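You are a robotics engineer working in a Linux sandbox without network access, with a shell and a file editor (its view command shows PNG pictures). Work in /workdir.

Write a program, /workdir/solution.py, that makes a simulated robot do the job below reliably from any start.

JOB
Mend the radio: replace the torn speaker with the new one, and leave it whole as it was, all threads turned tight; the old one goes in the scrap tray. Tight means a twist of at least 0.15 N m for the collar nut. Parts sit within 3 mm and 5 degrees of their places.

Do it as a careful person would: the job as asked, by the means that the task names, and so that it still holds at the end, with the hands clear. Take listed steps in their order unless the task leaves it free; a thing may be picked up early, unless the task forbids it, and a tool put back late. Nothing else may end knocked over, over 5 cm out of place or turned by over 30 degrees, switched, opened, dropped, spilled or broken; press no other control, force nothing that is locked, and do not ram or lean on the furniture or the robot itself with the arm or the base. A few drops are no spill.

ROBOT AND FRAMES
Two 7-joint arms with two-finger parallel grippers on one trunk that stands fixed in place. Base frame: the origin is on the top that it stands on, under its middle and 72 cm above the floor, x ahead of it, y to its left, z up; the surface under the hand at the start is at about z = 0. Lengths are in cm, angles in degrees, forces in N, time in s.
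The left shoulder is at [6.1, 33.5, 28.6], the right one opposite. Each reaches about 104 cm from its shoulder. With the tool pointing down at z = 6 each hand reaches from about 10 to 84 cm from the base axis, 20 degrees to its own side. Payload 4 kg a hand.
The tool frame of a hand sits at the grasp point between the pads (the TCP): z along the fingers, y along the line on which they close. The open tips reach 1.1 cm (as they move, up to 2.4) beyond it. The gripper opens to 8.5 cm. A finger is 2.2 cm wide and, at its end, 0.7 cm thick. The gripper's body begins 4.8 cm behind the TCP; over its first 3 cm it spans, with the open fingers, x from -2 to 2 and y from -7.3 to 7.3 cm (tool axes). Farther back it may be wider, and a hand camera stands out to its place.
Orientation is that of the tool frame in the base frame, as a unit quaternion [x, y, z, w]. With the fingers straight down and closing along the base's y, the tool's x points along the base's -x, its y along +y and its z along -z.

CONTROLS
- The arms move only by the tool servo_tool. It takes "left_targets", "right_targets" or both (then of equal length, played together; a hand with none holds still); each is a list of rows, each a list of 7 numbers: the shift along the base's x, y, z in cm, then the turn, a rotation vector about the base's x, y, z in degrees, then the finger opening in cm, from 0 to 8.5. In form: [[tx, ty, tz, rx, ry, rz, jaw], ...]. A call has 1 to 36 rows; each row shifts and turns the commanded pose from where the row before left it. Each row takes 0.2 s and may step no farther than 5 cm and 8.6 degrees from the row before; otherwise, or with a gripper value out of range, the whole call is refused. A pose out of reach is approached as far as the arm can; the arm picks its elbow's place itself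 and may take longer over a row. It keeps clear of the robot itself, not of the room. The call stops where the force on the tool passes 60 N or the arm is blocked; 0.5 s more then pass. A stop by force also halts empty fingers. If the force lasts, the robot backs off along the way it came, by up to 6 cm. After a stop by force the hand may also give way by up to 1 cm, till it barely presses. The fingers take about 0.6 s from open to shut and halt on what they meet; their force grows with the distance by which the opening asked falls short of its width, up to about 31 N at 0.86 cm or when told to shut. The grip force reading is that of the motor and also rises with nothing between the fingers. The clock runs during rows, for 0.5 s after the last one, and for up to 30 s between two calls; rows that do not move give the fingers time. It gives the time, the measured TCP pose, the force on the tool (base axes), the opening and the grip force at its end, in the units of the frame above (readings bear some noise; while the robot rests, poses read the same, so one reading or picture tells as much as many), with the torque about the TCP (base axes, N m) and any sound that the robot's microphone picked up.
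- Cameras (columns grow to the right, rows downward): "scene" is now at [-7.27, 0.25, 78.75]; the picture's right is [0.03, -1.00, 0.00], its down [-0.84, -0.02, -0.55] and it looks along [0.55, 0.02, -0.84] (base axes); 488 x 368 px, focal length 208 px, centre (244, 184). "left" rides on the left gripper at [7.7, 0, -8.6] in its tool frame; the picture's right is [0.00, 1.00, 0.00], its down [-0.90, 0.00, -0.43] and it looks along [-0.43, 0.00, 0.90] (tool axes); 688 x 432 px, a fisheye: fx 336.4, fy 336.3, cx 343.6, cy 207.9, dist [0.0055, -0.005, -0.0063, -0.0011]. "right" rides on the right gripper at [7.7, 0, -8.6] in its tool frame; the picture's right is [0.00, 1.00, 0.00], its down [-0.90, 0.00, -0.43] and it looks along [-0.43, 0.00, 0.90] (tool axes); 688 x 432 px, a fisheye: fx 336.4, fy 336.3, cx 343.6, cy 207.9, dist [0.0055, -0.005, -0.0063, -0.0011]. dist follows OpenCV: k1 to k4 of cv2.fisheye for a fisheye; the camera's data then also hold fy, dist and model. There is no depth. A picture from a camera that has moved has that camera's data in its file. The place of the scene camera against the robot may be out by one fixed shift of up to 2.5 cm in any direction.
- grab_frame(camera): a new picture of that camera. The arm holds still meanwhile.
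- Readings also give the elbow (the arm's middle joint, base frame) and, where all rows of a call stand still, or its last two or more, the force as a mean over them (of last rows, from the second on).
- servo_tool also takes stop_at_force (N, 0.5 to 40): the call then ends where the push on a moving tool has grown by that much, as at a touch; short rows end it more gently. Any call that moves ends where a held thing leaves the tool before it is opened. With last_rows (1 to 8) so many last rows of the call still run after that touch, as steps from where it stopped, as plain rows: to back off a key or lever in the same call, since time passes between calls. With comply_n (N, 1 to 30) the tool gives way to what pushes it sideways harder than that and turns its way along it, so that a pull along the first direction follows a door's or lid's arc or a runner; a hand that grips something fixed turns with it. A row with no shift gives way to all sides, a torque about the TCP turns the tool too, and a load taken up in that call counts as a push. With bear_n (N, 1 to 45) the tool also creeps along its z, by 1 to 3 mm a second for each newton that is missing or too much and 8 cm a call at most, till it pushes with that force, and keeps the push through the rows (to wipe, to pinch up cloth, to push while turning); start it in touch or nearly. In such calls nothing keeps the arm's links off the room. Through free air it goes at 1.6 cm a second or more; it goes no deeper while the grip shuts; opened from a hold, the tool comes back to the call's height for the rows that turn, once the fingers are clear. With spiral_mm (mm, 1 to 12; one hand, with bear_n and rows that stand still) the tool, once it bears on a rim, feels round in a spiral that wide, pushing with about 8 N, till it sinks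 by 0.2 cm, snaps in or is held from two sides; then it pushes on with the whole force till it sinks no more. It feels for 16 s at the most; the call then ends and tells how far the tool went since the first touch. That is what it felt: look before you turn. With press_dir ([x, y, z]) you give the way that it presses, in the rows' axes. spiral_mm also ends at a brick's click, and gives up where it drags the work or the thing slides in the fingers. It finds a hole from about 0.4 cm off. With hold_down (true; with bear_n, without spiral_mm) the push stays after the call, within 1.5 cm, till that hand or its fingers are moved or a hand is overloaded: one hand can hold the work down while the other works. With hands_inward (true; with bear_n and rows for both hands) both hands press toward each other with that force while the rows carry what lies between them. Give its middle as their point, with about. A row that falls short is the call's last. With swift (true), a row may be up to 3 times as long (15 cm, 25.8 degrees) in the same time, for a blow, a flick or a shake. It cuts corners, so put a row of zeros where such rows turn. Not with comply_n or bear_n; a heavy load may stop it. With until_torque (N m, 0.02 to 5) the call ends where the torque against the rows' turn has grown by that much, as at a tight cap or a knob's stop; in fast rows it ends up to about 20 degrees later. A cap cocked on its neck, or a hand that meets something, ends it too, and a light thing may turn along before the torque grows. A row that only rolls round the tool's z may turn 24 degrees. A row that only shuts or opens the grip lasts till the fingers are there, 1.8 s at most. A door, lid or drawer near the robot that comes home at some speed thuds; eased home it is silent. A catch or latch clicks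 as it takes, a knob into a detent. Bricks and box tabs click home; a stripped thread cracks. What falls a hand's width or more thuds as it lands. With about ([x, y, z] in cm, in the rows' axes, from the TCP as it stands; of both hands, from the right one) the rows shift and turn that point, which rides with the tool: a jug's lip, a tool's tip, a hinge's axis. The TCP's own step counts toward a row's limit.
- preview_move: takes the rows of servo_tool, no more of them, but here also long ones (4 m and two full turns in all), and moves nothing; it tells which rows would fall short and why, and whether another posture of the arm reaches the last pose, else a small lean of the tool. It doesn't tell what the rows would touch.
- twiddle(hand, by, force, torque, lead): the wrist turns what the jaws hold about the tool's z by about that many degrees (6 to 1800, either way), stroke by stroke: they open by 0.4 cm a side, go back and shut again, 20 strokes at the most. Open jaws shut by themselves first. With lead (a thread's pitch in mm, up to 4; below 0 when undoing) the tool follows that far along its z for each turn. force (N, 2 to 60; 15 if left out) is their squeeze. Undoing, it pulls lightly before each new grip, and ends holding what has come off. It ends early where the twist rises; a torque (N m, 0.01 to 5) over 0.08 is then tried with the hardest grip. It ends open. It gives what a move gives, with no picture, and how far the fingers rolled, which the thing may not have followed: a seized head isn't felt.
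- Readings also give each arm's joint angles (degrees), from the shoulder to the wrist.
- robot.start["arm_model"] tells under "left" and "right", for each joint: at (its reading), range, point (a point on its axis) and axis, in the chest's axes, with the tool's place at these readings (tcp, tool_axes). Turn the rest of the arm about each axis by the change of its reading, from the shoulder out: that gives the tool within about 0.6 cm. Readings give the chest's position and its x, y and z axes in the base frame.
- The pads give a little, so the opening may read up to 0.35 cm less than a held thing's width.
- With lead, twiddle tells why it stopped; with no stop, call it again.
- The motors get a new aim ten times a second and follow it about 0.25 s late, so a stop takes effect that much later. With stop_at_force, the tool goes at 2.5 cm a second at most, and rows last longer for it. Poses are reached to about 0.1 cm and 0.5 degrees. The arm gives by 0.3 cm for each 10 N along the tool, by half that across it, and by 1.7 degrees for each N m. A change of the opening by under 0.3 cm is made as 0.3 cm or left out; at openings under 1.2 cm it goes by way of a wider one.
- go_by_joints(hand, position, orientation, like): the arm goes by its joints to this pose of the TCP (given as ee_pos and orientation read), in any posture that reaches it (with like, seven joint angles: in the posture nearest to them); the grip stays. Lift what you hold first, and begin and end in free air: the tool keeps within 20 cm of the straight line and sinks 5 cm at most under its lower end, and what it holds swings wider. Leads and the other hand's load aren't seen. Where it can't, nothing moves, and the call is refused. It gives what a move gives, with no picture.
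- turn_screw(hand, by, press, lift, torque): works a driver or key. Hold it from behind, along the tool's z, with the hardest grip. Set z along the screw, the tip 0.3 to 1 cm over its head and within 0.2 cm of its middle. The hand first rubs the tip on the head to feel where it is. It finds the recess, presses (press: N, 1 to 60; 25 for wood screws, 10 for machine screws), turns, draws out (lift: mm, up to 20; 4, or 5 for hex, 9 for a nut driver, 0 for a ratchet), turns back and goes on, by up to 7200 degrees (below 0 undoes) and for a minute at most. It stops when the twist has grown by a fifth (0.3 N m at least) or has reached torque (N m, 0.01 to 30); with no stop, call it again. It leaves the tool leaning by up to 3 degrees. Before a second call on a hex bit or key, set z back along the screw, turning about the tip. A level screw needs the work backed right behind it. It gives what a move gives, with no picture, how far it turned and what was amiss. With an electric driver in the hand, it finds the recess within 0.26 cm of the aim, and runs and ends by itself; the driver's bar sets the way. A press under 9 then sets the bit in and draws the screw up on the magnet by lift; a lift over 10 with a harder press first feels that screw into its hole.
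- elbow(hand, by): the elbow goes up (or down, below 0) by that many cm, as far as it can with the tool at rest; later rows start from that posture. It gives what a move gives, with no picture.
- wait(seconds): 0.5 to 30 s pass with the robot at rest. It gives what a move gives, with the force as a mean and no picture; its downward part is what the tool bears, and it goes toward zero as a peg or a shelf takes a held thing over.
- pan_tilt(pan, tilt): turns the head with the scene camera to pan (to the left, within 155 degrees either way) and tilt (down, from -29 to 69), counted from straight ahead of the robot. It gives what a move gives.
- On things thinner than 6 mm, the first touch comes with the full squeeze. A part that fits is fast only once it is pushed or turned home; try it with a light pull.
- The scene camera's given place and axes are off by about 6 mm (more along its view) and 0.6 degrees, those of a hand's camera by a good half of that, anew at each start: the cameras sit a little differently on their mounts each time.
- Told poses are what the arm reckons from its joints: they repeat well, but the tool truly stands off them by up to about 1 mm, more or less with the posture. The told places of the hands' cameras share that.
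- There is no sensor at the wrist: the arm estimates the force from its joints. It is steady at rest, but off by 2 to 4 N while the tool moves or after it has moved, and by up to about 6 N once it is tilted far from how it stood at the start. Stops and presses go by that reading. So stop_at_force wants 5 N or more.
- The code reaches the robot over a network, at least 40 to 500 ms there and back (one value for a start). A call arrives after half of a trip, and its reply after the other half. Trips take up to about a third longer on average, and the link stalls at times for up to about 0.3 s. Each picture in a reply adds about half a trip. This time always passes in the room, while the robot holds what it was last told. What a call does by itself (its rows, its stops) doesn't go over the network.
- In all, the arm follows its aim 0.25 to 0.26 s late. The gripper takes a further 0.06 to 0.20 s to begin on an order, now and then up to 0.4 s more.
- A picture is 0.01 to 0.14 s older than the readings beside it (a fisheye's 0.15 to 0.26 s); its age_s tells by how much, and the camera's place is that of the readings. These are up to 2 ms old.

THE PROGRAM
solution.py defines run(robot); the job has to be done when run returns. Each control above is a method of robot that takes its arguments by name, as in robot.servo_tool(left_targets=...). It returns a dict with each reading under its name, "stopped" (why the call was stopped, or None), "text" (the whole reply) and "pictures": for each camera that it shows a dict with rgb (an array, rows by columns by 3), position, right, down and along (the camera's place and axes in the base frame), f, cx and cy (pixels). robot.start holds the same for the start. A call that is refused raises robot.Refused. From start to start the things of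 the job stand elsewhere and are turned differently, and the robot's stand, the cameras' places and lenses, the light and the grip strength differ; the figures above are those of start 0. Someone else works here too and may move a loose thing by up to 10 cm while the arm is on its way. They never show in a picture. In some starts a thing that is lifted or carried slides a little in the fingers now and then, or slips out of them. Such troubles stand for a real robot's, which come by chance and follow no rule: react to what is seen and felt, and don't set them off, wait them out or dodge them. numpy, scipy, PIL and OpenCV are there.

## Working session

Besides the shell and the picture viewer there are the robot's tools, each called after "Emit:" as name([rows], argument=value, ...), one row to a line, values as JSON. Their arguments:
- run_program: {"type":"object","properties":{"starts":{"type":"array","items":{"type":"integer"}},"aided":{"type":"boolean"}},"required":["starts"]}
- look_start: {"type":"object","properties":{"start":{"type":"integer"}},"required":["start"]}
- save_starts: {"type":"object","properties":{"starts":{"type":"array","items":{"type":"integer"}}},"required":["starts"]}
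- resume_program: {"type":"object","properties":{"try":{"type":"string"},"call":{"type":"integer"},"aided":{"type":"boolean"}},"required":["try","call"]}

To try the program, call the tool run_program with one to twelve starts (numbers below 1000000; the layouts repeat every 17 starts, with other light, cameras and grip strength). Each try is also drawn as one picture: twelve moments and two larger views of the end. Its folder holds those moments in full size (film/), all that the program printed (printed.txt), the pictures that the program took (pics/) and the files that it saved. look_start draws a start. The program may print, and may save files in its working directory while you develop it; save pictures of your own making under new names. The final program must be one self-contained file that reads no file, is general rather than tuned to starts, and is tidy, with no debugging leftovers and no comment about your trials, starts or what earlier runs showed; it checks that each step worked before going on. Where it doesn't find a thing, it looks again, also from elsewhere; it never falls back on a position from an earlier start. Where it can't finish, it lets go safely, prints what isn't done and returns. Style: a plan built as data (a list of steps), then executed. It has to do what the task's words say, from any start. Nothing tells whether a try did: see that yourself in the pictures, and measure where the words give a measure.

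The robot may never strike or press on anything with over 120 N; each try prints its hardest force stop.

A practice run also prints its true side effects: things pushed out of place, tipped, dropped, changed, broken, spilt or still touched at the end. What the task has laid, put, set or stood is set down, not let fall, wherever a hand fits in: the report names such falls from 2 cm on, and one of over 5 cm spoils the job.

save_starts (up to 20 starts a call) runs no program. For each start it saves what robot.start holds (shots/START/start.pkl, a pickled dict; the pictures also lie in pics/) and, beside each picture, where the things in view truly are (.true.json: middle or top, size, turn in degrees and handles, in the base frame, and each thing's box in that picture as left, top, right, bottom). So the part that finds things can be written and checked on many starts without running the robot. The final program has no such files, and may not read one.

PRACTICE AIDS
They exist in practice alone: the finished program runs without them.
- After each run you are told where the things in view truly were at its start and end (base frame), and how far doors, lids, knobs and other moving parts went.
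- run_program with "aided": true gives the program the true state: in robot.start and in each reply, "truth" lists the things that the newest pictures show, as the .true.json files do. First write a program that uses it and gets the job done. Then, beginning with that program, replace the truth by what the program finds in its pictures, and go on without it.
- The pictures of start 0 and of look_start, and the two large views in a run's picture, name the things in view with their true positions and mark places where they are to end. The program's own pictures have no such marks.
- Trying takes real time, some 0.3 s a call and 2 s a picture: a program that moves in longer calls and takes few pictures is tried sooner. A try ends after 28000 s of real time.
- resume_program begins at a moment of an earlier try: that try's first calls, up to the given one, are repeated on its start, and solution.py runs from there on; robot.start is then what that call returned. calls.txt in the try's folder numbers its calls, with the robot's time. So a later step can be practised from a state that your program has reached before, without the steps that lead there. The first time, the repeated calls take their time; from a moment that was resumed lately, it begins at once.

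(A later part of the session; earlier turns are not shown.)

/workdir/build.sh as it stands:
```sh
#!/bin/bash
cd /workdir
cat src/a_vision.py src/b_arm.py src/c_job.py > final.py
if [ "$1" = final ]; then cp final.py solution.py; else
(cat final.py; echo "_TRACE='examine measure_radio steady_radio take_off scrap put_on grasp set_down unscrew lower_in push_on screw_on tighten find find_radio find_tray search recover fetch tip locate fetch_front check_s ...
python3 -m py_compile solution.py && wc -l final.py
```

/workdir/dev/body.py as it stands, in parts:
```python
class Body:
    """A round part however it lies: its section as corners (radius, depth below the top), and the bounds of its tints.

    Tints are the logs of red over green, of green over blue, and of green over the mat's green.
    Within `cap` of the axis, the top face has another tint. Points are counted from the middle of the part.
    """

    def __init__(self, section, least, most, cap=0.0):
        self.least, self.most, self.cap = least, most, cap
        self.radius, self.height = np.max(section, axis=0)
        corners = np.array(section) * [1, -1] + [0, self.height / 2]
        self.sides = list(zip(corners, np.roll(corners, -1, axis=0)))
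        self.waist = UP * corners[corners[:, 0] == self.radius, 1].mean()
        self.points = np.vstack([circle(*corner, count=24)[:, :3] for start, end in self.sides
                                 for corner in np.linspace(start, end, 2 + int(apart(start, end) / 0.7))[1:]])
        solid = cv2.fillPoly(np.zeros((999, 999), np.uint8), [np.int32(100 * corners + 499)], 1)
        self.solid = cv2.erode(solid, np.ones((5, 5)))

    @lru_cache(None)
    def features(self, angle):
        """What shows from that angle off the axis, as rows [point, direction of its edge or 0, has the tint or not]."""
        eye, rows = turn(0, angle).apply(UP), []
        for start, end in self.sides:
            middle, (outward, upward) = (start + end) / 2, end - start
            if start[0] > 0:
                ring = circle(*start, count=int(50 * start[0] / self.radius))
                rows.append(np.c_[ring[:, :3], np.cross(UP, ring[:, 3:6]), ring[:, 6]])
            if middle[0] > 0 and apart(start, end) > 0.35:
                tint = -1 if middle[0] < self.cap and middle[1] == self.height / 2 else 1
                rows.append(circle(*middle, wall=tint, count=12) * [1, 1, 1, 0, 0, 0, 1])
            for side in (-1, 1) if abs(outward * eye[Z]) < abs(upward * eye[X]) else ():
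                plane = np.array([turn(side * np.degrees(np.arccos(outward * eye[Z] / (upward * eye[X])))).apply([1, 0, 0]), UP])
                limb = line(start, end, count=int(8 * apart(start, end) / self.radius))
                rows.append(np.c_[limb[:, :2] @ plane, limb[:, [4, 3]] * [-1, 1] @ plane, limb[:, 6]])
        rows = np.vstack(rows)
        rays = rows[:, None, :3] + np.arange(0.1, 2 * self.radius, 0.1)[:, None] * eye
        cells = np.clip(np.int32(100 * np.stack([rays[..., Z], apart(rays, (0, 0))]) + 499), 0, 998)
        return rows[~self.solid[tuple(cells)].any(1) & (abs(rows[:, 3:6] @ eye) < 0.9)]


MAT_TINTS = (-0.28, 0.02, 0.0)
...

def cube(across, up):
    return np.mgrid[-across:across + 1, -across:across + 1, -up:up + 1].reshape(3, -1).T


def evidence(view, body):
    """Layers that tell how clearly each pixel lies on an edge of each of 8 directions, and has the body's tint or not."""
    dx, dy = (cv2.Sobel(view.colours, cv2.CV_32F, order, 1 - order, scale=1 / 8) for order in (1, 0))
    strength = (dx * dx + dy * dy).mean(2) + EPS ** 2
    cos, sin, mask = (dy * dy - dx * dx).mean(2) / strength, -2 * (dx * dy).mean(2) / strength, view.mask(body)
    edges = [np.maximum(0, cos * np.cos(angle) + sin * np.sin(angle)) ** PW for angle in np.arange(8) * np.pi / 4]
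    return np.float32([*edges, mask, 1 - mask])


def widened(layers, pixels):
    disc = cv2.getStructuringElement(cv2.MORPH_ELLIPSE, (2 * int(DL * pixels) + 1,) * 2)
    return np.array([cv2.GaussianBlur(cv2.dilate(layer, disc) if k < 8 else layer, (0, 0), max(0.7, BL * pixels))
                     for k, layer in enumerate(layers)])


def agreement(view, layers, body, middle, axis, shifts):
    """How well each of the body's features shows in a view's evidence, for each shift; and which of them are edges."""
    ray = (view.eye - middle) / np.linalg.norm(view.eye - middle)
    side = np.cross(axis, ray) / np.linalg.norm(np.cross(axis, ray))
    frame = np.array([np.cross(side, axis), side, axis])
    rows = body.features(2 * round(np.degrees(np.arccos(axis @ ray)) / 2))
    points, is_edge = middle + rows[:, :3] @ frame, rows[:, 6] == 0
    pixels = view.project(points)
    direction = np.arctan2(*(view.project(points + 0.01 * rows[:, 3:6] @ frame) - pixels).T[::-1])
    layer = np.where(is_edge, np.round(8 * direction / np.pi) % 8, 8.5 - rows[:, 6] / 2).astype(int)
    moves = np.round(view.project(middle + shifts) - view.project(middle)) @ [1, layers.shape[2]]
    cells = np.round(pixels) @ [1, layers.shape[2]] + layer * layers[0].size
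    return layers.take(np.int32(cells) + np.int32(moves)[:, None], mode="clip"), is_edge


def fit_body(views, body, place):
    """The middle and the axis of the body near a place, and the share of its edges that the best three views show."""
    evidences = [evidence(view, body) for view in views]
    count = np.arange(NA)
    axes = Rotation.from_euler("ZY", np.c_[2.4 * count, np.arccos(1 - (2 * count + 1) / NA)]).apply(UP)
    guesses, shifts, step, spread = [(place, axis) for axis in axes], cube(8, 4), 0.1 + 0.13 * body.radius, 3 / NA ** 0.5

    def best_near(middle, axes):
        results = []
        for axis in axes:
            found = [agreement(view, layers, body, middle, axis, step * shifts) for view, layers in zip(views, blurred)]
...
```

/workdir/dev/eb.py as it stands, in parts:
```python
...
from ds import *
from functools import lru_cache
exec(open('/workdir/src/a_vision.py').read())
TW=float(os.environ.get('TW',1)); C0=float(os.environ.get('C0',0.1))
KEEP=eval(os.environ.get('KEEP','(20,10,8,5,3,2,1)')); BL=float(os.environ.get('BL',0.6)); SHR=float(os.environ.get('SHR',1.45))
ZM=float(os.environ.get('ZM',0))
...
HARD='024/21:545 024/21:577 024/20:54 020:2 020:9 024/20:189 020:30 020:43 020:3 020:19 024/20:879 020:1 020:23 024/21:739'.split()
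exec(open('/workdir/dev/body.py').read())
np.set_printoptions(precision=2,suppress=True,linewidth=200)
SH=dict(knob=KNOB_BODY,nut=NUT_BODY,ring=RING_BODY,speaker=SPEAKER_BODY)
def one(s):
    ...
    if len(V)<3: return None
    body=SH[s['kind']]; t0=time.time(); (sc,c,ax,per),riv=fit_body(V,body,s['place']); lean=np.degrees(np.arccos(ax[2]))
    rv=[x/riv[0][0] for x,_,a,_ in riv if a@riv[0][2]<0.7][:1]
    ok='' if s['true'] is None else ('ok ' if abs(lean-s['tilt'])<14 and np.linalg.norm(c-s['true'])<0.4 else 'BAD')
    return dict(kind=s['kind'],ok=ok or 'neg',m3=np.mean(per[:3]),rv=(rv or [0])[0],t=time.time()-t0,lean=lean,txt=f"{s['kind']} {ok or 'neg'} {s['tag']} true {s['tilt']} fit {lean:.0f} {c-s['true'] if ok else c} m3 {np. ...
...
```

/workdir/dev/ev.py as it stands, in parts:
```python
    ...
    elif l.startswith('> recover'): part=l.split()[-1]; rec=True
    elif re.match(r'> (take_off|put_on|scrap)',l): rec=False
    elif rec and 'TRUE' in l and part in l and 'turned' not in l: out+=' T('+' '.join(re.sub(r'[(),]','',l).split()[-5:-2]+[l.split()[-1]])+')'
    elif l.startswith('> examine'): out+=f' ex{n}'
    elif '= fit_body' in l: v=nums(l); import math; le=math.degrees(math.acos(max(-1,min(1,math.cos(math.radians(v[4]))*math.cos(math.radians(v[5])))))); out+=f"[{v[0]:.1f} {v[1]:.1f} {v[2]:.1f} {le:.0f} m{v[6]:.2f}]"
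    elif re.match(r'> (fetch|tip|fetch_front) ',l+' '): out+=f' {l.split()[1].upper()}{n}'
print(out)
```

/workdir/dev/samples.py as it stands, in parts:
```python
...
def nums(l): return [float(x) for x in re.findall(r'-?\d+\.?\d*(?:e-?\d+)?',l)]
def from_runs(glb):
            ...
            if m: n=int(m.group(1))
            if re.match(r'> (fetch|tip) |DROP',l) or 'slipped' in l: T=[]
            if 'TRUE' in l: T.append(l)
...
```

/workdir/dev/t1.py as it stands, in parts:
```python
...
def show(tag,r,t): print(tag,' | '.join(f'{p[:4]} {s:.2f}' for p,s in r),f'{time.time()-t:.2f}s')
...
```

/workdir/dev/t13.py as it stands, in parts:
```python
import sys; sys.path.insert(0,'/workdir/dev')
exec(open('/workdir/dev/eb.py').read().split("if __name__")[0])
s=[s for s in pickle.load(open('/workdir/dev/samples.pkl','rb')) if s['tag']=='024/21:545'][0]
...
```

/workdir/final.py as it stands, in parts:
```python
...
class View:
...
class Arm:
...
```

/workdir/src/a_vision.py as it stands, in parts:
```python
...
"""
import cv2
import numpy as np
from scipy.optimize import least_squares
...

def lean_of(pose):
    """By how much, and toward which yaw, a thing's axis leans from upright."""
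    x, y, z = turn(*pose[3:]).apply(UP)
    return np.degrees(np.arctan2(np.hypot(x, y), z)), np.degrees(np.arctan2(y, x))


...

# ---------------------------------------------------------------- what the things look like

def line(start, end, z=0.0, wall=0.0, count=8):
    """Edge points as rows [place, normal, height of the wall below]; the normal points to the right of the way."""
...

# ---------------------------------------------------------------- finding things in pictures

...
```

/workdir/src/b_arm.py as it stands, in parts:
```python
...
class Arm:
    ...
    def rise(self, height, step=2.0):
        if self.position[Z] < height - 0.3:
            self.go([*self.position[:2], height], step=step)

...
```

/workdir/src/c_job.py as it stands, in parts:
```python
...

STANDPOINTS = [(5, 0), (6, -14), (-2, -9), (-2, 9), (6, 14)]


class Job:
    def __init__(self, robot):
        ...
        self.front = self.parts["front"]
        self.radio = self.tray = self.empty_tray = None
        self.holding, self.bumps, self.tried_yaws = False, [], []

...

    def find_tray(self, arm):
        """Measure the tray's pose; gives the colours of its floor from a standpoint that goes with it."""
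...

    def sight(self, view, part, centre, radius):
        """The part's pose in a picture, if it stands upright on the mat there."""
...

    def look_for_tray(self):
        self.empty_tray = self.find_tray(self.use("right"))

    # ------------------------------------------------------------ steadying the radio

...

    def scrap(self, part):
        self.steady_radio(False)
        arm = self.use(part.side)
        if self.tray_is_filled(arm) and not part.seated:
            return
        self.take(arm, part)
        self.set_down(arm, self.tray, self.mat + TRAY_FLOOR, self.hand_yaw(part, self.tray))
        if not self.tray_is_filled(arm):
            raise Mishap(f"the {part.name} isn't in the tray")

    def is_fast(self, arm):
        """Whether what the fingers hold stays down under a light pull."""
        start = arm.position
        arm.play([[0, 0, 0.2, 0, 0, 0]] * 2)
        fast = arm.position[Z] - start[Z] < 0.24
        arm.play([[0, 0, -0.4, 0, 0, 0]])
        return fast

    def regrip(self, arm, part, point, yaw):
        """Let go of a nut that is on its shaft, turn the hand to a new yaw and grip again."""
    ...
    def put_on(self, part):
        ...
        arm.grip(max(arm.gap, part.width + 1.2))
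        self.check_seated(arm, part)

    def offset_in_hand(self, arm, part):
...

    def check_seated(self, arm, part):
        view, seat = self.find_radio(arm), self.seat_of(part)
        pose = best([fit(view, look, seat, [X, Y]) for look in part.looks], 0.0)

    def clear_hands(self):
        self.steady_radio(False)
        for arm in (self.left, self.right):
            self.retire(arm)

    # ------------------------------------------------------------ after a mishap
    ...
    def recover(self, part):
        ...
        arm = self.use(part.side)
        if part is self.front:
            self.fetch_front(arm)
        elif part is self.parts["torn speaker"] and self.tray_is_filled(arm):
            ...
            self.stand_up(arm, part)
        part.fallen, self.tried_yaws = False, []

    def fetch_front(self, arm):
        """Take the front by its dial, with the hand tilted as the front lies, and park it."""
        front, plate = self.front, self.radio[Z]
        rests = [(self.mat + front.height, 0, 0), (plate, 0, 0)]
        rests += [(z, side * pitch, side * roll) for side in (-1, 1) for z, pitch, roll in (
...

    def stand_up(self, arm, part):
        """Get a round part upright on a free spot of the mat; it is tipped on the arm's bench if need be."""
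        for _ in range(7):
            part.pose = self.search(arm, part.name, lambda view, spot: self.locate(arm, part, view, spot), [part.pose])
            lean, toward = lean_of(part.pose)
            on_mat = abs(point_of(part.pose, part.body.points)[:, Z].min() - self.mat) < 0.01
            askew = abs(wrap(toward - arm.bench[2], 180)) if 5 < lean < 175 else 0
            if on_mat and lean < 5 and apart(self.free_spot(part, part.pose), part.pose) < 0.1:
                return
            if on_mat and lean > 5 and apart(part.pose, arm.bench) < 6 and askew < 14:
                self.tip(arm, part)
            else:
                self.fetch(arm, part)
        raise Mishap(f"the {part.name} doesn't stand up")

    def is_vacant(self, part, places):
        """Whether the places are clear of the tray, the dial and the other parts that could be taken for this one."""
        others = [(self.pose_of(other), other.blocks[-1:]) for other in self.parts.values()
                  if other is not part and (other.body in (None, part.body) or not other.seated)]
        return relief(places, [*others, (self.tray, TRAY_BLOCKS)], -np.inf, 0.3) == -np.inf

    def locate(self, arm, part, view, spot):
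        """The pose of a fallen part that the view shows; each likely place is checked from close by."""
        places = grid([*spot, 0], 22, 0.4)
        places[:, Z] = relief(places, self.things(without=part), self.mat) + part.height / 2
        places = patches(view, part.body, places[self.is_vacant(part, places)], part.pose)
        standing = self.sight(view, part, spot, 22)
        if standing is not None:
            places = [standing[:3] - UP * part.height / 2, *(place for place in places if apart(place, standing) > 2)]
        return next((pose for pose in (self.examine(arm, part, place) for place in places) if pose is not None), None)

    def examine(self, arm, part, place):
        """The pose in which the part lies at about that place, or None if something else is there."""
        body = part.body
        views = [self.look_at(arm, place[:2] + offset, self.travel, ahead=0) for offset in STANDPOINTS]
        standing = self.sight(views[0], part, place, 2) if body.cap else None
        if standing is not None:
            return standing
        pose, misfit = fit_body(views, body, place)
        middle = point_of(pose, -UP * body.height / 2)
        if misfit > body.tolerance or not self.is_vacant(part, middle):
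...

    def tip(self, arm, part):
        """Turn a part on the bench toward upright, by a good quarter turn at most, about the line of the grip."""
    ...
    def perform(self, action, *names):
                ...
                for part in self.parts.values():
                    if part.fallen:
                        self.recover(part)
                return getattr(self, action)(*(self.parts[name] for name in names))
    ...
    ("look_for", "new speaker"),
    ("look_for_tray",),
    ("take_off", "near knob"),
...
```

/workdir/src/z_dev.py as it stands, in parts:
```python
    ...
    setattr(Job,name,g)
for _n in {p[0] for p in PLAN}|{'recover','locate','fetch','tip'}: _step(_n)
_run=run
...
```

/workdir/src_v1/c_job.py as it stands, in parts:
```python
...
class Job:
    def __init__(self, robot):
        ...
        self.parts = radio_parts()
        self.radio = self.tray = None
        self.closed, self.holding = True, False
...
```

```bash
cd /workdir && cp -r src src_v2 && python3 - <<'E'
s=open('src/a_vision.py').read()
s=s.replace('import cv2\n','from functools import lru_cache\n\nimport cv2\n',1)
a,b=s.index('class Body:'),s.index('# ---------------------------------------------------------------- finding things')
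s=s[:a]+'''class Body:
    """A round part however it lies: its section as corners (radius, depth below the top), and the bounds of its tints.

    Tints are the logs of red over green, of green over blue, and of green over the mat's green.
    Within `cap` of the axis, the top face has another tint.
    """

    def __init__(self, section, least, most, cap=0.0):
        self.least, self.most, self.cap = least, most, cap
        self.radius, self.height = np.max(section, axis=0)
        corners = np.array(section) * [1, -1]
        self.sides = list(zip(corners, np.roll(corners, -1, axis=0)))
        self.waist = UP * corners[corners[:, 0] == self.radius, 1].mean()
        self.points = np.vstack([circle(*corner, count=24)[:, :3] for start, end in self.sides
                                 for corner in np.linspace(start, end, 2 + int(apart(start, end) / 0.7))[1:]])
        solid = cv2.fillPoly(np.zeros((999, 999), np.uint8), [np.int32(100 * corners + 499)], 1)
        self.solid = cv2.erode(solid, np.ones((5, 5)))

    @lru_cache(None)
    def features(self, angle):
        """What shows from that angle off the axis, as rows [point, direction, kind].

        The kind is 0 for a point on an edge, 1 for one that has the body's tints and -1 for one that hasn't.
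        """
        eye, rows = turn(0, angle).apply(UP), []
        for start, end in self.sides:
            middle, (outward, upward) = (start + end) / 2, end - start
            if start[0] > 0:
                ring = circle(*start, count=int(50 * start[0] / self.radius))
                rows.append(np.c_[ring[:, :3], np.cross(UP, ring[:, 3:6]), ring[:, 6]])
            if middle[0] > 0 and apart(start, end) > 0.35:
                kind = -1 if middle[0] < self.cap and middle[1] == 0 else 1
                rows.append(circle(*middle, wall=kind, count=12) * [1, 1, 1, 0, 0, 0, 1])
            if abs(outward * eye[Z]) < abs(upward * eye[X]):
                grazing = np.arccos(outward * eye[Z] / (upward * eye[X]))
                outline = line(start, end, count=int(8 * apart(start, end) / self.radius))
                for side in (-1, 1):
                    plane = np.array([(np.cos(grazing), side * np.sin(grazing), 0), UP])
                    rows.append(np.c_[outline[:, :2] @ plane, outline[:, [4, 3]] * [-1, 1] @ plane, outline[:, 6]])
        rows = np.vstack(rows)
        rays = rows[:, None, :3] + np.arange(0.1, 2 * self.radius, 0.1)[:, None] * eye
        cells = np.clip(np.int32(100 * np.stack([rays[..., Z], apart(rays, (0, 0))]) + 499), 0, 998)
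        return rows[~self.solid[tuple(cells)].any(1) & (abs(rows[:, 3:6] @ eye) < 0.9)]


MAT_TINTS = (-0.28, 0.02, 0.0)
KNOB_BODY = Body([(0, 0), (0.83, 0), (1.14, 0.1), (1.14, 1.9), (0.35, 1.9), (0.35, 1), (0, 1)],
                 (-0.15, -0.2, -9), (0.2, 0.25, -0.25), cap=0.8)
NUT_BODY = Body([(0.58, 0), (1.28, 0), (1.28, 0.8), (0.95, 0.8), (0.95, 1.2), (0.58, 1.2)],
                (-0.5, 0.4, -9), (0.45, 9, 9))
RING_BODY = Body([(2.15, 0), (2.9, 0), (2.9, 1), (2.55, 1), (2.55, 0.5), (2.15, 0.5)], (-9, -9, -9), (0, -0.2, 9))
SPEAKER_BODY = Body([(0, 0), (2.27, 0), (2.5, 0), (2.5, 1), (1.3, 1.7), (1.3, 2.9), (0, 2.9)],
                    (-0.16, -0.2, -9), (0.28, 0.45, 9))


'''+s[b:]
a=s.index('def fit_body')
s=s[:a]+'''def evidence(view, body):
    """Layers that tell how clearly a pixel lies on an edge of each of 8 directions, and has the body's tints or not."""
    dx, dy = (cv2.Sobel(view.colours, cv2.CV_32F, order, 1 - order, scale=1 / 8) for order in (1, 0))
    strength, mask = (dx * dx + dy * dy).mean(2) + 0.025 ** 2, view.mask(body)
    cos, sin = (dy * dy - dx * dx).mean(2) / strength, -2 * (dx * dy).mean(2) / strength
    edges = [np.maximum(0, cos * np.cos(angle) + sin * np.sin(angle)) for angle in np.arange(8) * np.pi / 4]
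    return np.float32([*edges, mask, 1 - mask])


def widened(layers, pixels):
    """The evidence for a search in steps of so many pixels."""
    disc = cv2.getStructuringElement(cv2.MORPH_ELLIPSE, (2 * int(pixels / 2) + 1,) * 2)
    layers = [*(cv2.dilate(layer, disc) for layer in layers[:8]), *layers[8:]]
    return np.array([cv2.GaussianBlur(layer, (0, 0), max(0.7, 0.45 * pixels)) for layer in layers])


def agreement(view, layers, body, middle, axis, shifts):
    """For each shift of the body: by how much the evidence speaks for it, and the share of its edges seen."""
    ray = (view.eye - middle) / np.linalg.norm(view.eye - middle)
    side = np.cross(axis, ray) / np.linalg.norm(np.cross(axis, ray))
    frame = np.array([np.cross(side, axis), side, axis])
    rows = body.features(2 * round(np.degrees(np.arccos(axis @ ray)) / 2))
    points, is_edge = middle + axis * body.height / 2 + rows[:, :3] @ frame, rows[:, 6] == 0
    pixels = view.project(points)
    direction = np.arctan2(*(view.project(points + 0.01 * rows[:, 3:6] @ frame) - pixels).T[::-1])
    layer = np.where(is_edge, np.round(8 * direction / np.pi) % 8, 8.5 - rows[:, 6] / 2)
    cells = np.round(pixels) @ [1, layers.shape[2]] + layer * layers[0].size
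    moves = np.round(view.project(middle + shifts) - view.project(middle)) @ [1, layers.shape[2]]
    seen = layers.take(np.int32(cells) + np.int32(moves)[:, None], mode="clip")
    return seen.sum(1) - np.where(is_edge, 0.33, 0.5).sum(), seen @ np.float32(is_edge) / is_edge.sum()


def fit_body(views, body, place):
    """The middle and the axis of the body near a place, and the share of its edges that the best three views show."""
    evidences, count = [evidence(view, body) for view in views], np.arange(150)
    axes = Rotation.from_euler("ZY", np.c_[2.4 * count, np.arccos(1 - (2 * count + 1) / len(count))]).apply(UP)
    guesses, shifts, step, spread = [(place, axis[None]) for axis in axes], cube(8, 4), 0.1 + 0.13 * body.radius, 0.25

    def judge(middle, axis):
        scores, shares = np.stack([agreement(view, layers, body, middle, axis, step * shifts)
                                   for view, layers in zip(views, wide)], axis=-1)
        top = scores.sum(1).argmax()
        return -scores[top].sum(), middle + step * shifts[top], axis, np.sort(shares[top])[-3:].mean()

    for level, keep in enumerate((20, 10, 8, 5, 3, 2, 1)):
        wide = [widened(layers, step * view.pixels_per_cm(place)) for view, layers in zip(views, evidences)]
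        results = [min((judge(middle, axis) for axis in axes), key=lambda found: found[0]) for middle, axes in guesses]
        results, kept = sorted(results, key=lambda found: found[0]), []
        for _, middle, axis, _ in results:
            if not any(axis @ other > np.cos(1.5 * spread) and np.linalg.norm(middle - at) < 3 * step
                       for at, other in kept):
                kept.append((middle, axis))
        kept = kept[:keep] + [(middle, -axis) for middle, axis in kept[:4] if level == 1]
        shifts, step, spread = cube(2, 2), step / 1.45, spread / 1.45
        nudges = Rotation.from_rotvec(spread * np.vstack([np.zeros(3), np.eye(3), -np.eye(3)]))
        guesses = [(middle, nudges.apply(axis)) for middle, axis in kept]
    return results[0][1:]
'''
s=s.replace('''def lean_of(pose):
    """By how much, and toward which yaw, a thing's axis leans from upright."""
    x, y, z = turn(*pose[3:]).apply(UP)
    return np.degrees(np.arctan2(np.hypot(x, y), z)), np.degrees(np.arctan2(y, x))
''','''def pose_along(middle, axis, height):
    """The pose of a round thing: its pitch is the lean of its axis, its yaw the way that it leans."""
    yaw, pitch = np.degrees([np.arctan2(axis[Y], axis[X]), np.arctan2(apart(axis, (0, 0)), axis[Z])])
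    return np.r_[middle + axis * height / 2, yaw, pitch, 0]
''')
s=s.replace('''

# ---------------------------------------------------------------- what the things look like''','''

def cube(across, up):
    return np.mgrid[-across:across + 1, -across:across + 1, -up:up + 1].reshape(3, -1).T


# ---------------------------------------------------------------- what the things look like''')
open('src/a_vision.py','w').write(s)

s=open('src/b_arm.py').read()
s=s.replace("self.go([*self.position[:2], height], step=step)","self.go([*self.position[:2], height], step=step, exact=False)")
open('src/b_arm.py','w').write(s)

s=open('dev/eb.py').read()
s=s.replace("exec(open('/workdir/dev/body.py').read())\n","")
s=s.replace("(sc,c,ax,per),riv=fit_body(V,body,s['place'])","c,ax,m3=fit_body(V,body,s['place']); per=[m3]").replace("    rv=[x/riv[0][0] for x,_,a,_ in riv if a@riv[0][2]<0.7][:1]\n","    rv=[]\n")
open('dev/eb.py','w').write(s)
E
export OMP_NUM_THREADS=1; python3 dev/eb.py True | cut -c1-150; grep -h -A12 '> check_seated' runs/024_start2[02]/log.txt | grep -E 'check_seated|= fit [A-Z]' | sed 's/array//; s/np.float64//' | cut -c1-110 | head -60
```

```text
knob 41 ok; lowest [0.51 0.6  0.66 0.67 0.69 0.7 ] rivals [0 0 0 0 0 0] time 2.0
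   knob BAD 024/21:54 true 0.0 fit 1 [1.82 0.37 0.07] m3 0.84 rival 0.00
   knob neg 023/20:65 true None fit 2 [39.42 11.35  8.62] m3 0.80 rival 0.00
   knob neg 023/21:57 true None fit 1 [39.42 11.35  8.71] m3 0.76 rival 0.00
   knob neg 023/20:73 true None fit 100 [ 53.74 -11.3    2.44] m3 0.61 rival 0.00
   knob neg 023/20:57 true None fit 68 [47.41 19.33  2.55] m3 0.60 rival 0.00
nut 25 ok; lowest [0.7  0.71 0.71 0.72 0.72 0.73] rivals [0 0 0 0 0 0] time 2.1
   nut BAD 020:24 true 0 fit 155 [ 0.12 -0.18  0.1 ] m3 0.59 rival 0.00
   nut BAD 020:43 true 180 fit 164 [ 0.05 -0.1   0.41] m3 0.56 rival 0.00
   nut BAD 020:44 true 180 fit 161 [-0.09  0.07  0.01] m3 0.72 rival 0.00
ring 10 ok; lowest [0.7  0.76 0.77 0.77 0.78 0.78] rivals [0 0 0 0 0 0] time 2.6
speaker 19 ok; lowest [0.63 0.66 0.71 0.72 0.73 0.75] rivals [0 0 0 0 0 0] time 2.4
   speaker neg 024/21:707 true None fit 74 [ 40.6  -10.25   4.22] m3 0.70 rival 0.00
   speaker neg 024/21:685 true None fit 76 [ 40.55 -10.23   4.28] m3 0.69 rival 0.00
   speaker neg 024/21:643 true None fit 75 [ 40.61 -10.27   4.2 ] m3 0.69 rival 0.00
   speaker neg 024/21:611 true None fit 74 [ 40.58 -10.3    4.29] m3 0.68 rival 0.00
> check_seated new speaker
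      = fit CASE (([42.26, 16.91,  5.78,  0.32,  0.  ,  0.  ]), (0.9042553191489362))
      = fit NEW_SPEAKER (([42.25, 20.88,  5.08,  0.32,  0.  ,  0.  ]), (0.9166666666666666))
> check_seated ring
      = fit CASE (([42.24, 16.92,  5.78,  0.48,  0.  ,  0.  ]), (0.8617021276595744))
      = fit RING (([42.19, 20.92,  5.58,  0.48,  0.  ,  0.  ]), (0.75))
> check_seated front
      = fit FRONT (([42.29, 16.9 ,  6.18,  0.67,  0.  ,  0.  ]), (0.9285714285714286))
      = fit FRONT (([42.29, 16.9 ,  6.18,  0.67,  0.  ,  0.  ]), (0.9285714285714286))
> check_seated near nut
      = fit FRONT (([42.45, 16.79,  6.18,  0.27,  0.  ,  0.  ]), (0.8125))
      = fit NUT_TOP (([39.87, 11.17,  7.38,  0.27,  0.  ,  0.  ]), 0.0)
      = fit NUT_SIDE (([39.83, 11.23,  7.38,  0.27,  0.  ,  0.  ]), (0.425))
> check_seated far nut
      = fit FRONT (([42.48, 16.78,  6.18,  0.34,  0.  ,  0.  ]), (0.8068181818181818))
      = fit NUT_TOP (([45.12, 11.2 ,  7.38,  0.34,  0.  ,  0.  ]), 0.0)
      = fit NUT_SIDE (([45.14, 11.21,  7.38,  0.34,  0.  ,  0.  ]), (0.575))
> check_seated near knob
      = fit FRONT (([42.51, 16.75,  6.18,  0.34,  0.  ,  0.  ]), (0.8409090909090909))
      = fit KNOB (([39.89, 11.19,  9.48,  0.34,  0.  ,  0.  ]), (0.921875))
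> check_seated far knob
      = fit FRONT (([42.52, 16.7 ,  6.18,  0.36,  0.  ,  0.  ]), (0.8125))
      = fit KNOB (([45.11, 11.15,  9.48,  0.36,  0.  ,  0.  ]), (0.8125))
> check_seated new speaker
      = fit CASE (([42.15, 16.95,  5.77, -1.34,  0.  ,  0.  ]), (0.8936170212765957))
      = fit NEW_SPEAKER (([42.29, 20.95,  5.07, -1.34,  0.  ,  0.  ]), (0.9375))
> check_seated ring
      = fit CASE (([42.15, 16.94,  5.77, -1.25,  0.  ,  0.  ]), (0.7872340425531915))
      = fit RING (([42.24, 20.89,  5.57, -1.25,  0.  ,  0.  ]), (0.796875))
> check_seated front
      = fit FRONT (([42.14, 16.9 ,  6.17, -1.21,  0.  ,  0.  ]), (0.8579545454545454))
      = fit FRONT (([42.14, 16.9 ,  6.17, -1.21,  0.  ,  0.  ]), (0.8693181818181818))
> check_seated near nut
      = fit FRONT (([42.32, 16.79,  6.17, -1.75,  0.  ,  0.  ]), (0.8))
      = fit NUT_TOP (([39.55, 11.27,  7.37, -1.75,  0.  ,  0.  ]), 0.0)
      = fit NUT_SIDE (([39.49, 11.34,  7.37, -1.75,  0.  ,  0.  ]), (0.375))
> check_seated far nut
      = fit FRONT (([42.3 , 16.69,  6.17, -2.09,  0.  ,  0.  ]), (0.7840909090909091))
      = fit NUT_TOP (([44.69, 11.  ,  7.37, -2.09,  0.  ,  0.  ]), 0.0)
      = fit NUT_SIDE (([44.72, 11.03,  7.37, -2.09,  0.  ,  0.  ]), (0.65))
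> check_seated near knob
      = fit FRONT (([42.39, 16.67,  6.17, -2.28,  0.  ,  0.  ]), (0.7857142857142857))
      = fit KNOB (([39.52, 11.23,  9.47, -2.28,  0.  ,  0.  ]), (0.9375))
> check_seated far knob
      = fit FRONT (([42.45, 16.58,  6.17, -2.39,  0.  ,  0.  ]), (0.8068181818181818))
      = fit KNOB (([44.76, 10.92,  9.47, -2.39,  0.  ,  0.  ]), (0.8125))
```

```bash
cd /workdir && python3 - <<'E'
s=open('src/c_job.py').read()
def rep(a,b,new):
    global s
    i=s.index(a); j=s.index(b,i); s=s[:i]+new+s[j:]
def sub(a,b):
    global s
    assert s.count(a)==1,(a,s.count(a)); s=s.replace(a,b)
sub("self.radio = self.tray = self.empty_tray = None","self.radio = self.tray = None")
rep("    def find_tray(self, arm):","    def sight(self, view",'''    def find_tray(self):
        def sighting(view, spot):
            fits = detect(view, TRAY, np.r_[spot, self.mat + TRAY_HEIGHT, 0, 0, 0], 22, range(0, 180, 10), keep=6)
            return best([found for found in fits if apart(found[0], self.radio) > 11], 0.4)

        self.tray = self.search(self.use("right"), "scrap tray", sighting, [] if self.tray is None else [self.tray])

    def lies_in_tray(self, arm, part):
        pose = best([self.examine(arm, part, self.tray[:3] + UP * (TRAY_FLOOR - TRAY_HEIGHT + part.height / 2))], CLEAR)
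        if pose is None or apart(point_of(pose, -UP * part.height / 2), self.tray) > 5:
            return False
        part.pose = pose
        return True

''')
rep("    def look_for_tray(self):","    # ------------------------------------------------------------ steadying","")
sub('("look_for_tray",)','("find_tray",)')
sub("STANDPOINTS = [(5, 0), (6, -14), (-2, -9), (-2, 9), (6, 14)]\n","STANDPOINTS = [(5, 0), (6, -14), (-2, -9), (-2, 9), (6, 14)]\nSURE, CLEAR = 0.65, 0.53  # shares of its edges that show a fallen part at once, and for want of a better place\n")
rep("    def scrap(self, part):","    def is_fast",'''    def scrap(self, part):
        self.steady_radio(False)
        arm = self.use(part.side)
        self.find_tray()
        if not part.fallen:
            self.take(arm, part)
            yaw = self.hand_yaw(part, self.tray)
        elif self.lies_in_tray(arm, part):
            part.fallen = False
            return
        else:
            self.locate(arm, part)
            yaw = self.pick_up(arm, part)
        self.set_down(arm, self.tray, self.mat + TRAY_FLOOR, yaw)
        part.fallen = not self.lies_in_tray(arm, part)
        if part.fallen:
            raise Mishap(f"the {part.name} isn't in the tray")

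''')
sub('''        self.check_seated(arm, part)
''','''        if not part.fixing:
            self.check_seated(arm, part)
''')
rep("    def check_seated","    def clear_hands",'''    def check_seated(self, arm, part):
        """See that a loose part has stayed in its seat."""
        view, seat = self.find_radio(arm), self.seat_of(part)
        pose, share = fit(view, part.looks[0], seat, [X, Y])
        if share < 0.25 or apart(pose, seat) > 0.45:
            part.seated, part.fallen, part.pose = False, True, seat
            raise Mishap(f"the {part.name} isn't in its seat")

''')
rep("        if part is self.front:\n            self.fetch_front(arm)","        part.fallen, self.tried_yaws",'''        (self.stand_up if part.body else self.fetch_front)(arm, part)
''')
sub('''    def fetch_front(self, arm):''','''    def fetch_front(self, arm, front):''')
sub('''        front, plate = self.front, self.radio[Z]
''','''        plate = self.radio[Z]
''')
rep("    def stand_up(self, arm, part):","    def tip(self, arm, part):",'''    def stand_up(self, arm, part):
        """Get a round part upright on a free spot of the mat; it is tipped on the arm's bench if need be."""
        for _ in range(7):
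            self.locate(arm, part)
            toward, lean = part.pose[[YAW, PITCH]]
            on_mat = abs(point_of(part.pose, part.body.points)[:, Z].min() - self.mat) < 0.01
            askew = abs(wrap(toward - arm.bench[2], 180)) if 5 < lean < 175 else 0
            if on_mat and lean < 5 and apart(self.free_spot(part, part.pose), part.pose) < 0.1:
                return
            if on_mat and lean > 5 and apart(part.pose, arm.bench) < 6 and askew < 14:
                self.tip(arm, part)
            else:
                yaw = self.pick_up(arm, part)
                self.set_down(arm, self.free_spot(part, arm.bench), self.mat, yaw)
        raise Mishap(f"the {part.name} doesn't stand up")

    def is_vacant(self, part, places):
        """Whether the places are clear of the dial and of the other parts that could be taken for this one."""
        others = [(self.pose_of(other), other.blocks[-1:]) for other in self.parts.values()
                  if other is not part and (other.body in (None, part.body) or not other.seated)]
        return relief(places, others, -np.inf, 0.3) == -np.inf

    def likely_places(self, arm, part):
        """Places where a fallen part may lie, from one lookout after another."""
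        for spot in [part.pose, *arm.lookouts]:
            view, places = self.look_at(arm, spot, 26, ahead=0), grid([*spot[:2], 0], 22, 0.4)
            standing = self.sight(view, part, spot, 22)
            if standing is not None and self.is_vacant(part, standing[:3]):
                yield standing[:3] - UP * part.height / 2
            places[:, Z] = relief(places, self.things(without=part), self.mat) + part.height / 2
            yield from patches(view, part.body, places[self.is_vacant(part, places)], part.pose)

    def locate(self, arm, part):
        """Measure how a fallen part lies; each likely place is checked from close by."""
        checked, fits = [], []
        for place in self.likely_places(arm, part):
            if all(apart(place, other) > 1.2 for other in checked):
                checked.append(place)
                fits.append(self.examine(arm, part, place))
                if best(fits, SURE if len(fits) < 6 else CLEAR) is not None:
                    break
        pose = best(fits, CLEAR)
        if pose is None:
            raise Mishap(f"the {part.name} is nowhere to be seen")
        part.pose = pose

    def examine(self, arm, part, place):
        """The pose that fits the part best at about that place, and the share of its edges seen there."""
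        views = [self.look_at(arm, place[:2] + offset, self.travel, ahead=0) for offset in STANDPOINTS]
        views = [view for view in views if view.shows(place)]
        if len(views) < 2:
            return None, 0
        middle, axis, share = fit_body(views, part.body, place)
        floor = relief(middle, self.things(without=part), self.mat)
        if abs(axis[Z]) > 0.92 and abs(middle[Z] - part.height / 2 - floor) < 0.45:
            axis = np.sign(axis[Z]) * UP
        pose = pose_along(middle, axis, part.height)
        clearance = point_of(pose, part.body.points)[:, Z].min() - floor
        if abs(clearance) < 0.45:
            pose[Z] -= clearance
        return pose, share * self.is_vacant(part, middle)

    def pick_up(self, arm, part):
        """Lift a fallen part as it lies; gives the hand's yaw at which it would lie right for tipping on the bench."""
        points, toward, bench_yaw = point_of(part.pose, part.body.points), part.pose[YAW], arm.bench[2]
        yaws = bench_yaw + wrap(toward - bench_yaw + np.arange(0, 180, 15), 180)
        grips = grips_from_above(points, yaws, self.things(without=part), min(self.mat, points[:, Z].min()))
        grip = max(grips, default=None, key=lambda grip: grip[0] - 0.3 * sum(
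            abs(wrap(grip[2] - tried, 180)) < 20 for tried in self.tried_yaws))
        if grip is None:
            raise GiveUp(f"the {part.name} lies where the fingers don't fit")
        _, point, yaw, width, opening = grip
        self.tried_yaws.append(yaw)
        self.grasp(arm, part, point, [yaw], width, opening, tolerance=0.4 * part.body.radius + 0.1)
        arm.hold(part, point[Z] - points[:, Z].min())
        arm.go(arm.position + 1.2 * UP, step=0.3)
        return bench_yaw + wrap(yaw - toward, 180)

''')
sub("        lean, toward = lean_of(part.pose)\n        yaw = arm.bench","        toward, lean = part.pose[[YAW, PITCH]]\n        yaw = arm.bench")
sub('''                    if part.fallen:
                        self.recover(part)''','''                    if part.fallen and action != "scrap":
                        self.recover(part)''')
open('src/c_job.py','w').write(s)
s=open('build.sh').read()
s=s.replace("recover fetch tip","recover pick_up lies_in_tray tip")
open('build.sh','w').write(s)
s=open('src/z_dev.py').read()
s=s.replace("'locate','fetch','tip'","'locate','pick_up','tip'")
open('src/z_dev.py','w').write(s)
s=open('dev/ev.py').read()
i=s.index("    elif '= fit_body'"); j=s.index("    elif re.match(r'> (fetch|tip")
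s=s[:i]+"""    elif '= fit_body' in l: v=nums(l.replace('float32','').replace('float64','')); import math; le=math.degrees(math.acos(max(-1,min(1,v[5])))); out+=f"[{v[0]:.1f} {v[1]:.1f} {v[2]:.1f} {le:.0f} s{v[6]:.2f}]"
"""+s[j:]
s=s.replace("(fetch|tip|fetch_front)","(pick_up|tip|fetch_front)").replace("    elif re.match(r'> (take_off|put_on|scrap)',l): rec=False","    elif l.startswith('> scrap'): part='torn'; rec=True; out+=f'\\n{n} scrap'\n    elif re.match(r'> (take_off|put_on)',l): rec=False")
open('dev/ev.py','w').write(s)
E
sed -i 's/> (fetch|tip) |DROP/> (fetch|pick_up|tip) |DROP/' dev/samples.py; grep -n "lean_of\|empty_tray\|tray_is_filled\|find_tray" src/*.py; ./build.sh dev dev/x5.py; python3 -m pyflakes final.py 2>/dev/null | head
```

```text
src/c_job.py:180:    def find_tray(self):
src/c_job.py:351:        self.find_tray()
src/c_job.py:668:    ("find_tray",),
1212 final.py
```

Emit:
run_program(starts=[21,23,24,25], aided=true)

```text
start 21: the program ran to its end; ended at 2209 s after 1268 calls; force stops 0; side effects: none; picture: runs/025_start21/film.png
truly, at the start (base frame, cm): new speaker middle [50.1, 34.4, 2.7], turned -136.0 degrees; radio front middle [42.0, 17.0, 6.5], turned -90.0 degrees; collar nut middle [39.4, 11.4, 6.8], turned -90.0 degrees; radio knob middle [39.4, 11.4, 8.6], turned -90.0 degrees; collar nut middle [44.6, 11.4, 6.8], turned -90.0 degrees; radio knob middle [44.6, 11.4, 8.6], turned -90.0 degrees; scrap tray top [46.5, -13.0, 1.6], turned -90.0 degrees; glue tube middle [63.0, 45.0, 4.2], turned -90.0 degrees; paste jar middle [63.0, 54.0, 3.6], turned -90.0 degrees; scrap tray middle [46.5, -13.0, 2.6], turned -90.0 degrees; supplies mat middle [68.0, 49.5, 0.6], turned -90.0 degrees; radio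 case middle [42.4, 17.0, 5.1], turned -90.0 degrees; solder tube middle [73.5, 49.5, 4.7], turned -90.0 degrees; flux bottle middle [73.5, 42.7, 4.7], turned -90.0 degrees; contact spray can middle [73.5, 56.3, 6.2], turned -90.0 degrees; teal work mat middle [38.0, 17.0, 0.6], turned -90.0 degrees
truly, at the end (base frame, cm): radio front middle [42.5, 16.7, 6.5], turned -90.0 degrees; collar nut middle [39.9, 11.1, 6.8], turned -99.0 degrees; radio knob middle [30.6, 10.1, 2.2], turned -91.0 degrees; collar nut middle [45.1, 11.0, 6.8], turned -22.0 degrees; radio knob middle [41.2, 2.0, 2.2], turned -155.0 degrees; torn speaker middle [46.4, -13.0, 3.1], turned -161.0 degrees; scrap tray top [46.5, -13.1, 1.6], turned -90.0 degrees; scrap tray middle [46.5, -13.1, 2.6], turned -90.0 degrees; blue cloth middle [27.3, 66.9, 2.1], its own corners [[34.6, 75.7, 0.1], [23.8, 73.7, 0.1], [21.6, 57.8, 0.1], [39.1, 67.4, 1.5]], 22% lying open; glue tube middle [63.0, 45.0, 4.2], turned -90.0 degrees; paste jar middle [63.0, 54.0, 3.6], turned -90.0 degrees; radio case middle [42.9, 16.7, 5.1], turned -90.0 degrees; supplies mat middle [68.0, 49.5, 0.6], turned -90.0 degrees; teal work mat middle [38.1, 16.9, 0.6], turned -90.0 degrees; contact spray can middle [73.5, 56.3, 6.2], turned -90.0 degrees; solder tube middle [73.5, 49.5, 4.7], turned -90.0 degrees
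[487@848] put on new speaker: the new speaker slipped out
[509@883] put on new speaker: the fingers missed the new speaker
[586@1011] put on new speaker: the new speaker slipped out
[761@1277] put on front: the front has slid in the fingers
[779@1305] put on front: the front has slid in the fingers
[796@1333] put on front: the front has slid in the fingers
[813@1361] put on front: the front has slid in the fingers
[932@1546] put on near nut: the near nut slipped out
[1192@2126] put on near knob: the near knob doesn't stand where it was
[1218@2161] put on near knob: the right arm didn't get there (out of reach)
[1224@2167] put on near knob: the right arm didn't get there (out of reach)
[1230@2172] put on near knob: the right arm didn't get there (out of reach)
[1236@2177] put on near knob: the right arm didn't get there (out of reach)
[1242@2182] put on near knob: the right arm didn't get there (out of reach)
[1248@2188] put on near knob: the right arm didn't get there (out of reach)
[1264@2201] put on near knob: the right arm didn't get there (out of reach)
[1268@2209] Stopped: too many mishaps in one step. Not done: put on near knob; put on far knob; clear hands.

start 23: the program ran to its end; ended at 1327 s after 745 calls; force stops 0; side effects: none; picture: runs/025_start23/film.png
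truly, at the start (base frame, cm): new speaker middle [38.0, 34.1, 2.7], turned -23.0 degrees; radio front middle [42.0, 17.0, 6.5], turned -90.0 degrees; collar nut middle [39.4, 11.4, 6.8], turned -90.0 degrees; radio knob middle [39.4, 11.4, 8.6], turned -90.0 degrees; collar nut middle [44.6, 11.4, 6.8], turned -90.0 degrees; radio knob middle [44.6, 11.4, 8.6], turned -90.0 degrees; scrap tray top [46.5, -13.0, 1.6], turned -90.0 degrees; scrap tray middle [46.5, -13.0, 2.6], turned -90.0 degrees; radio case middle [42.4, 17.0, 5.1], turned -90.0 degrees; teal work mat middle [38.0, 17.0, 0.6], turned -90.0 degrees; glue tube middle [63.0, 45.0, 4.2], turned -90.0 degrees; radio leaflet middle [67.3, 14.3, 13.3], turned -90.0 degrees; paste jar middle [63.0, 54.0, 3.6], turned -90.0 degrees; flux bottle middle [73.5, 42.7, 4.7], turned -90.0 degrees; supplies mat middle [68.0, 49.5, 0.6], turned -90.0 degrees; solder tube middle [73.5, 49.5, 4.7], turned -90.0 degrees
truly, at the end (base frame, cm): radio front middle [42.2, 16.7, 6.5], turned -90.0 degrees; collar nut middle [39.5, 11.1, 6.8], turned 45.0 degrees; radio knob middle [39.5, 11.1, 8.6], turned -80.0 degrees; collar nut middle [44.7, 11.0, 6.8], turned -163.0 degrees; radio knob middle [44.7, 11.0, 8.6], turned 147.0 degrees; torn speaker middle [48.2, -14.2, 3.5], turned -132.0 degrees; scrap tray top [46.5, -13.1, 1.6], turned -90.0 degrees; scrap tray middle [46.5, -13.1, 2.6], turned -90.0 degrees; blue cloth middle [27.3, 66.9, 2.1], its own corners [[34.6, 75.7, 0.1], [23.8, 73.7, 0.1], [21.6, 57.8, 0.1], [39.1, 67.4, 1.5]], 22% lying open; glue tube middle [63.0, 45.0, 4.2], turned -90.0 degrees; paste jar middle [63.0, 54.0, 3.6], turned -90.0 degrees; radio case middle [42.5, 16.7, 5.1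], turned -91.0 degrees; supplies mat middle [68.0, 49.5, 0.6], turned -90.0 degrees; teal work mat middle [38.0, 16.9, 0.6], turned -90.0 degrees; contact spray can middle [73.5, 56.3, 6.2], turned -90.0 degrees; solder tube middle [73.5, 49.5, 4.7], turned -90.0 degrees
[612@1136] put on near knob: the fingers missed the near knob
[745@1326] The radio is mended.

start 24: the program ran to its end; ended at 1415 s after 812 calls; force stops 0; side effects: none; picture: runs/025_start24/film.png
truly, at the start (base frame, cm): new speaker middle [44.5, 32.8, 2.7], turned -162.0 degrees; radio front middle [42.0, 17.0, 6.5], turned -90.0 degrees; collar nut middle [39.4, 11.4, 6.8], turned -90.0 degrees; radio knob middle [39.4, 11.4, 8.6], turned -90.0 degrees; collar nut middle [44.6, 11.4, 6.8], turned -90.0 degrees; radio knob middle [44.6, 11.4, 8.6], turned -90.0 degrees; scrap tray top [46.5, -13.0, 1.6], turned -90.0 degrees; glue tube middle [63.0, 45.0, 4.2], turned -90.0 degrees; paste jar middle [63.0, 54.0, 3.6], turned -90.0 degrees; scrap tray middle [46.5, -13.0, 2.6], turned -90.0 degrees; flux bottle middle [73.5, 42.7, 4.7], turned -90.0 degrees; radio case middle [42.4, 17.0, 5.1], turned -90.0 degrees; supplies mat middle [68.0, 49.5, 0.6], turned -90.0 degrees; solder tube middle [73.5, 49.5, 4.7], turned -90.0 degrees; contact spray can middle [73.5, 56.3, 6.2], turned -90.0 degrees; radio leaflet middle [67.5, 15.8, 13.3], turned -90.0 degrees
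truly, at the end (base frame, cm): new speaker middle [40.0, 21.1, 3.7], turned -70.0 degrees; speaker ring middle [40.1, 21.1, 5.1], turned 145.0 degrees; radio front middle [25.5, 21.5, 2.3], turned -83.0 degrees; collar nut middle [30.6, 2.9, 1.8], turned 58.0 degrees; radio knob middle [30.4, 9.9, 2.2], turned -167.0 degrees; collar nut middle [36.3, -1.2, 1.8], turned 61.0 degrees; radio knob middle [42.0, 1.5, 2.2], turned -147.0 degrees; torn speaker middle [40.9, 10.0, 5.7], turned -53.0 degrees; scrap tray top [46.5, -13.0, 1.6], turned -90.0 degrees; scrap tray middle [46.5, -13.0, 2.6], turned -90.0 degrees; blue cloth middle [27.3, 66.9, 2.1], its own corners [[34.6, 75.7, 0.1], [23.8, 73.7, 0.1], [21.6, 57.8, 0.1], [39.1, 67.4, 1.5]], 22% lying open; glue tube middle [63.0, 45.0, 4.2], turned -90.0 degrees; paste jar middle [63.0, 54.0, 3.6], turned -90.0 degrees; radio case middle [40.7, 17.1, 5.1], turned -85.0 degrees; supplies mat middle [68.0, 49.5, 0.6], turned -90.0 degrees; teal work mat middle [38.0, 17.0, 0.6], turned -90.0 degrees
[371@666] take off ring: the ring slipped out
[657@1111] put on front: the front slipped out
[670@1130] put on front: the front slipped out
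[698@1174] put on front: the fingers missed the front
[718@1204] put on front: the front doesn't come to rest in its seat
[739@1250] put on front: the front doesn't come to rest in its seat
[760@1295] put on front: the front doesn't come to rest in its seat
[783@1348] put on front: the front doesn't come to rest in its seat
[804@1400] put on front: the front doesn't come to rest in its seat
[812@1415] Stopped: too many mishaps in one step. Not done: put on front; put on near nut; put on far nut; put on near knob; put on far knob; clear han

start 25: the program ran to its end; ended at 1394 s after 869 calls; force stops 0; side effects: rd case was pushed out of place; picture: runs/025_start25/film.png
truly, at the start (base frame, cm): new speaker middle [41.8, 31.0, 2.7], turned -151.0 degrees; radio front middle [42.0, 17.0, 6.5], turned -90.0 degrees; collar nut middle [39.4, 11.4, 6.8], turned -90.0 degrees; radio knob middle [39.4, 11.4, 8.6], turned -90.0 degrees; collar nut middle [44.6, 11.4, 6.8], turned -90.0 degrees; radio knob middle [44.6, 11.4, 8.6], turned -90.0 degrees; scrap tray top [46.5, -13.0, 1.6], turned -90.0 degrees; scrap tray middle [46.5, -13.0, 2.6], turned -90.0 degrees; radio case middle [42.4, 17.0, 5.1], turned -90.0 degrees; teal work mat middle [38.0, 17.0, 0.6], turned -90.0 degrees; glue tube middle [63.0, 45.0, 4.2], turned -90.0 degrees; radio leaflet middle [66.9, 15.4, 13.3], turned -91.0 degrees; paste jar middle [63.0, 54.0, 3.6], turned -90.0 degrees; flux bottle middle [73.5, 42.7, 4.7], turned -90.0 degrees; supplies mat middle [68.0, 49.5, 0.6], turned -90.0 degrees; solder tube middle [73.5, 49.5, 4.7], turned -90.0 degrees
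truly, at the end (base frame, cm): new speaker middle [39.4, -2.9, 5.2], turned 142.0 degrees; speaker ring middle [30.9, -8.3, 5.3], turned 117.0 degrees; radio front middle [28.8, 23.1, 2.3], turned -91.0 degrees; collar nut middle [28.4, 1.5, 1.8], turned 141.0 degrees; radio knob middle [30.3, 10.1, 2.2], turned 130.0 degrees; collar nut middle [36.0, -0.9, 1.8], turned -58.0 degrees; radio knob middle [42.1, 1.3, 2.2], turned 36.0 degrees; torn speaker middle [47.6, -14.6, 3.5], turned -21.0 degrees; scrap tray top [46.7, -13.9, 1.6], turned -86.0 degrees; radio case middle [35.6, -4.5, 6.2], turned -163.0 degrees; scrap tray middle [46.7, -13.9, 2.6], turned -86.0 degrees; blue cloth middle [27.3, 66.9, 2.1], its own corners [[34.6, 75.7, 0.1], [23.8, 73.7, 0.1], [21.6, 57.8, 0.1], [39.1, 67.4, 1.5]], 22% lying open; glue tube middle [63.0, 45.0, 4.2], turned -90.0 degrees; paste jar middle [63.0, 54.0, 3.6], turned -90.0 degrees; supplies mat middle [68.0, 49.5, 0.6], turned -90.0 degrees; teal work mat middle [38.0, 17.0, 0.6], turned -90.0 degrees
[579@964] take off ring: the fingers missed the ring
[597@993] take off ring: the fingers ran into something at the ring
[760@1241] put on ring: the ring slipped out
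[779@1268] put on ring: the fingers ran into something at the ring
[796@1291] put on ring: the fingers ran into something at the ring
[813@1315] put on ring: the fingers ran into something at the ring
[832@1340] put on ring: the fingers ran into something at the ring
[849@1364] put on ring: the fingers ran into something at the ring
[866@1389] put on ring: the fingers ran into something at the ring
[869@1394] Stopped: too many mishaps in one step. Not done: put on ring; put on front; put on near nut; put on far nut; put on near knob; put on far kn
```

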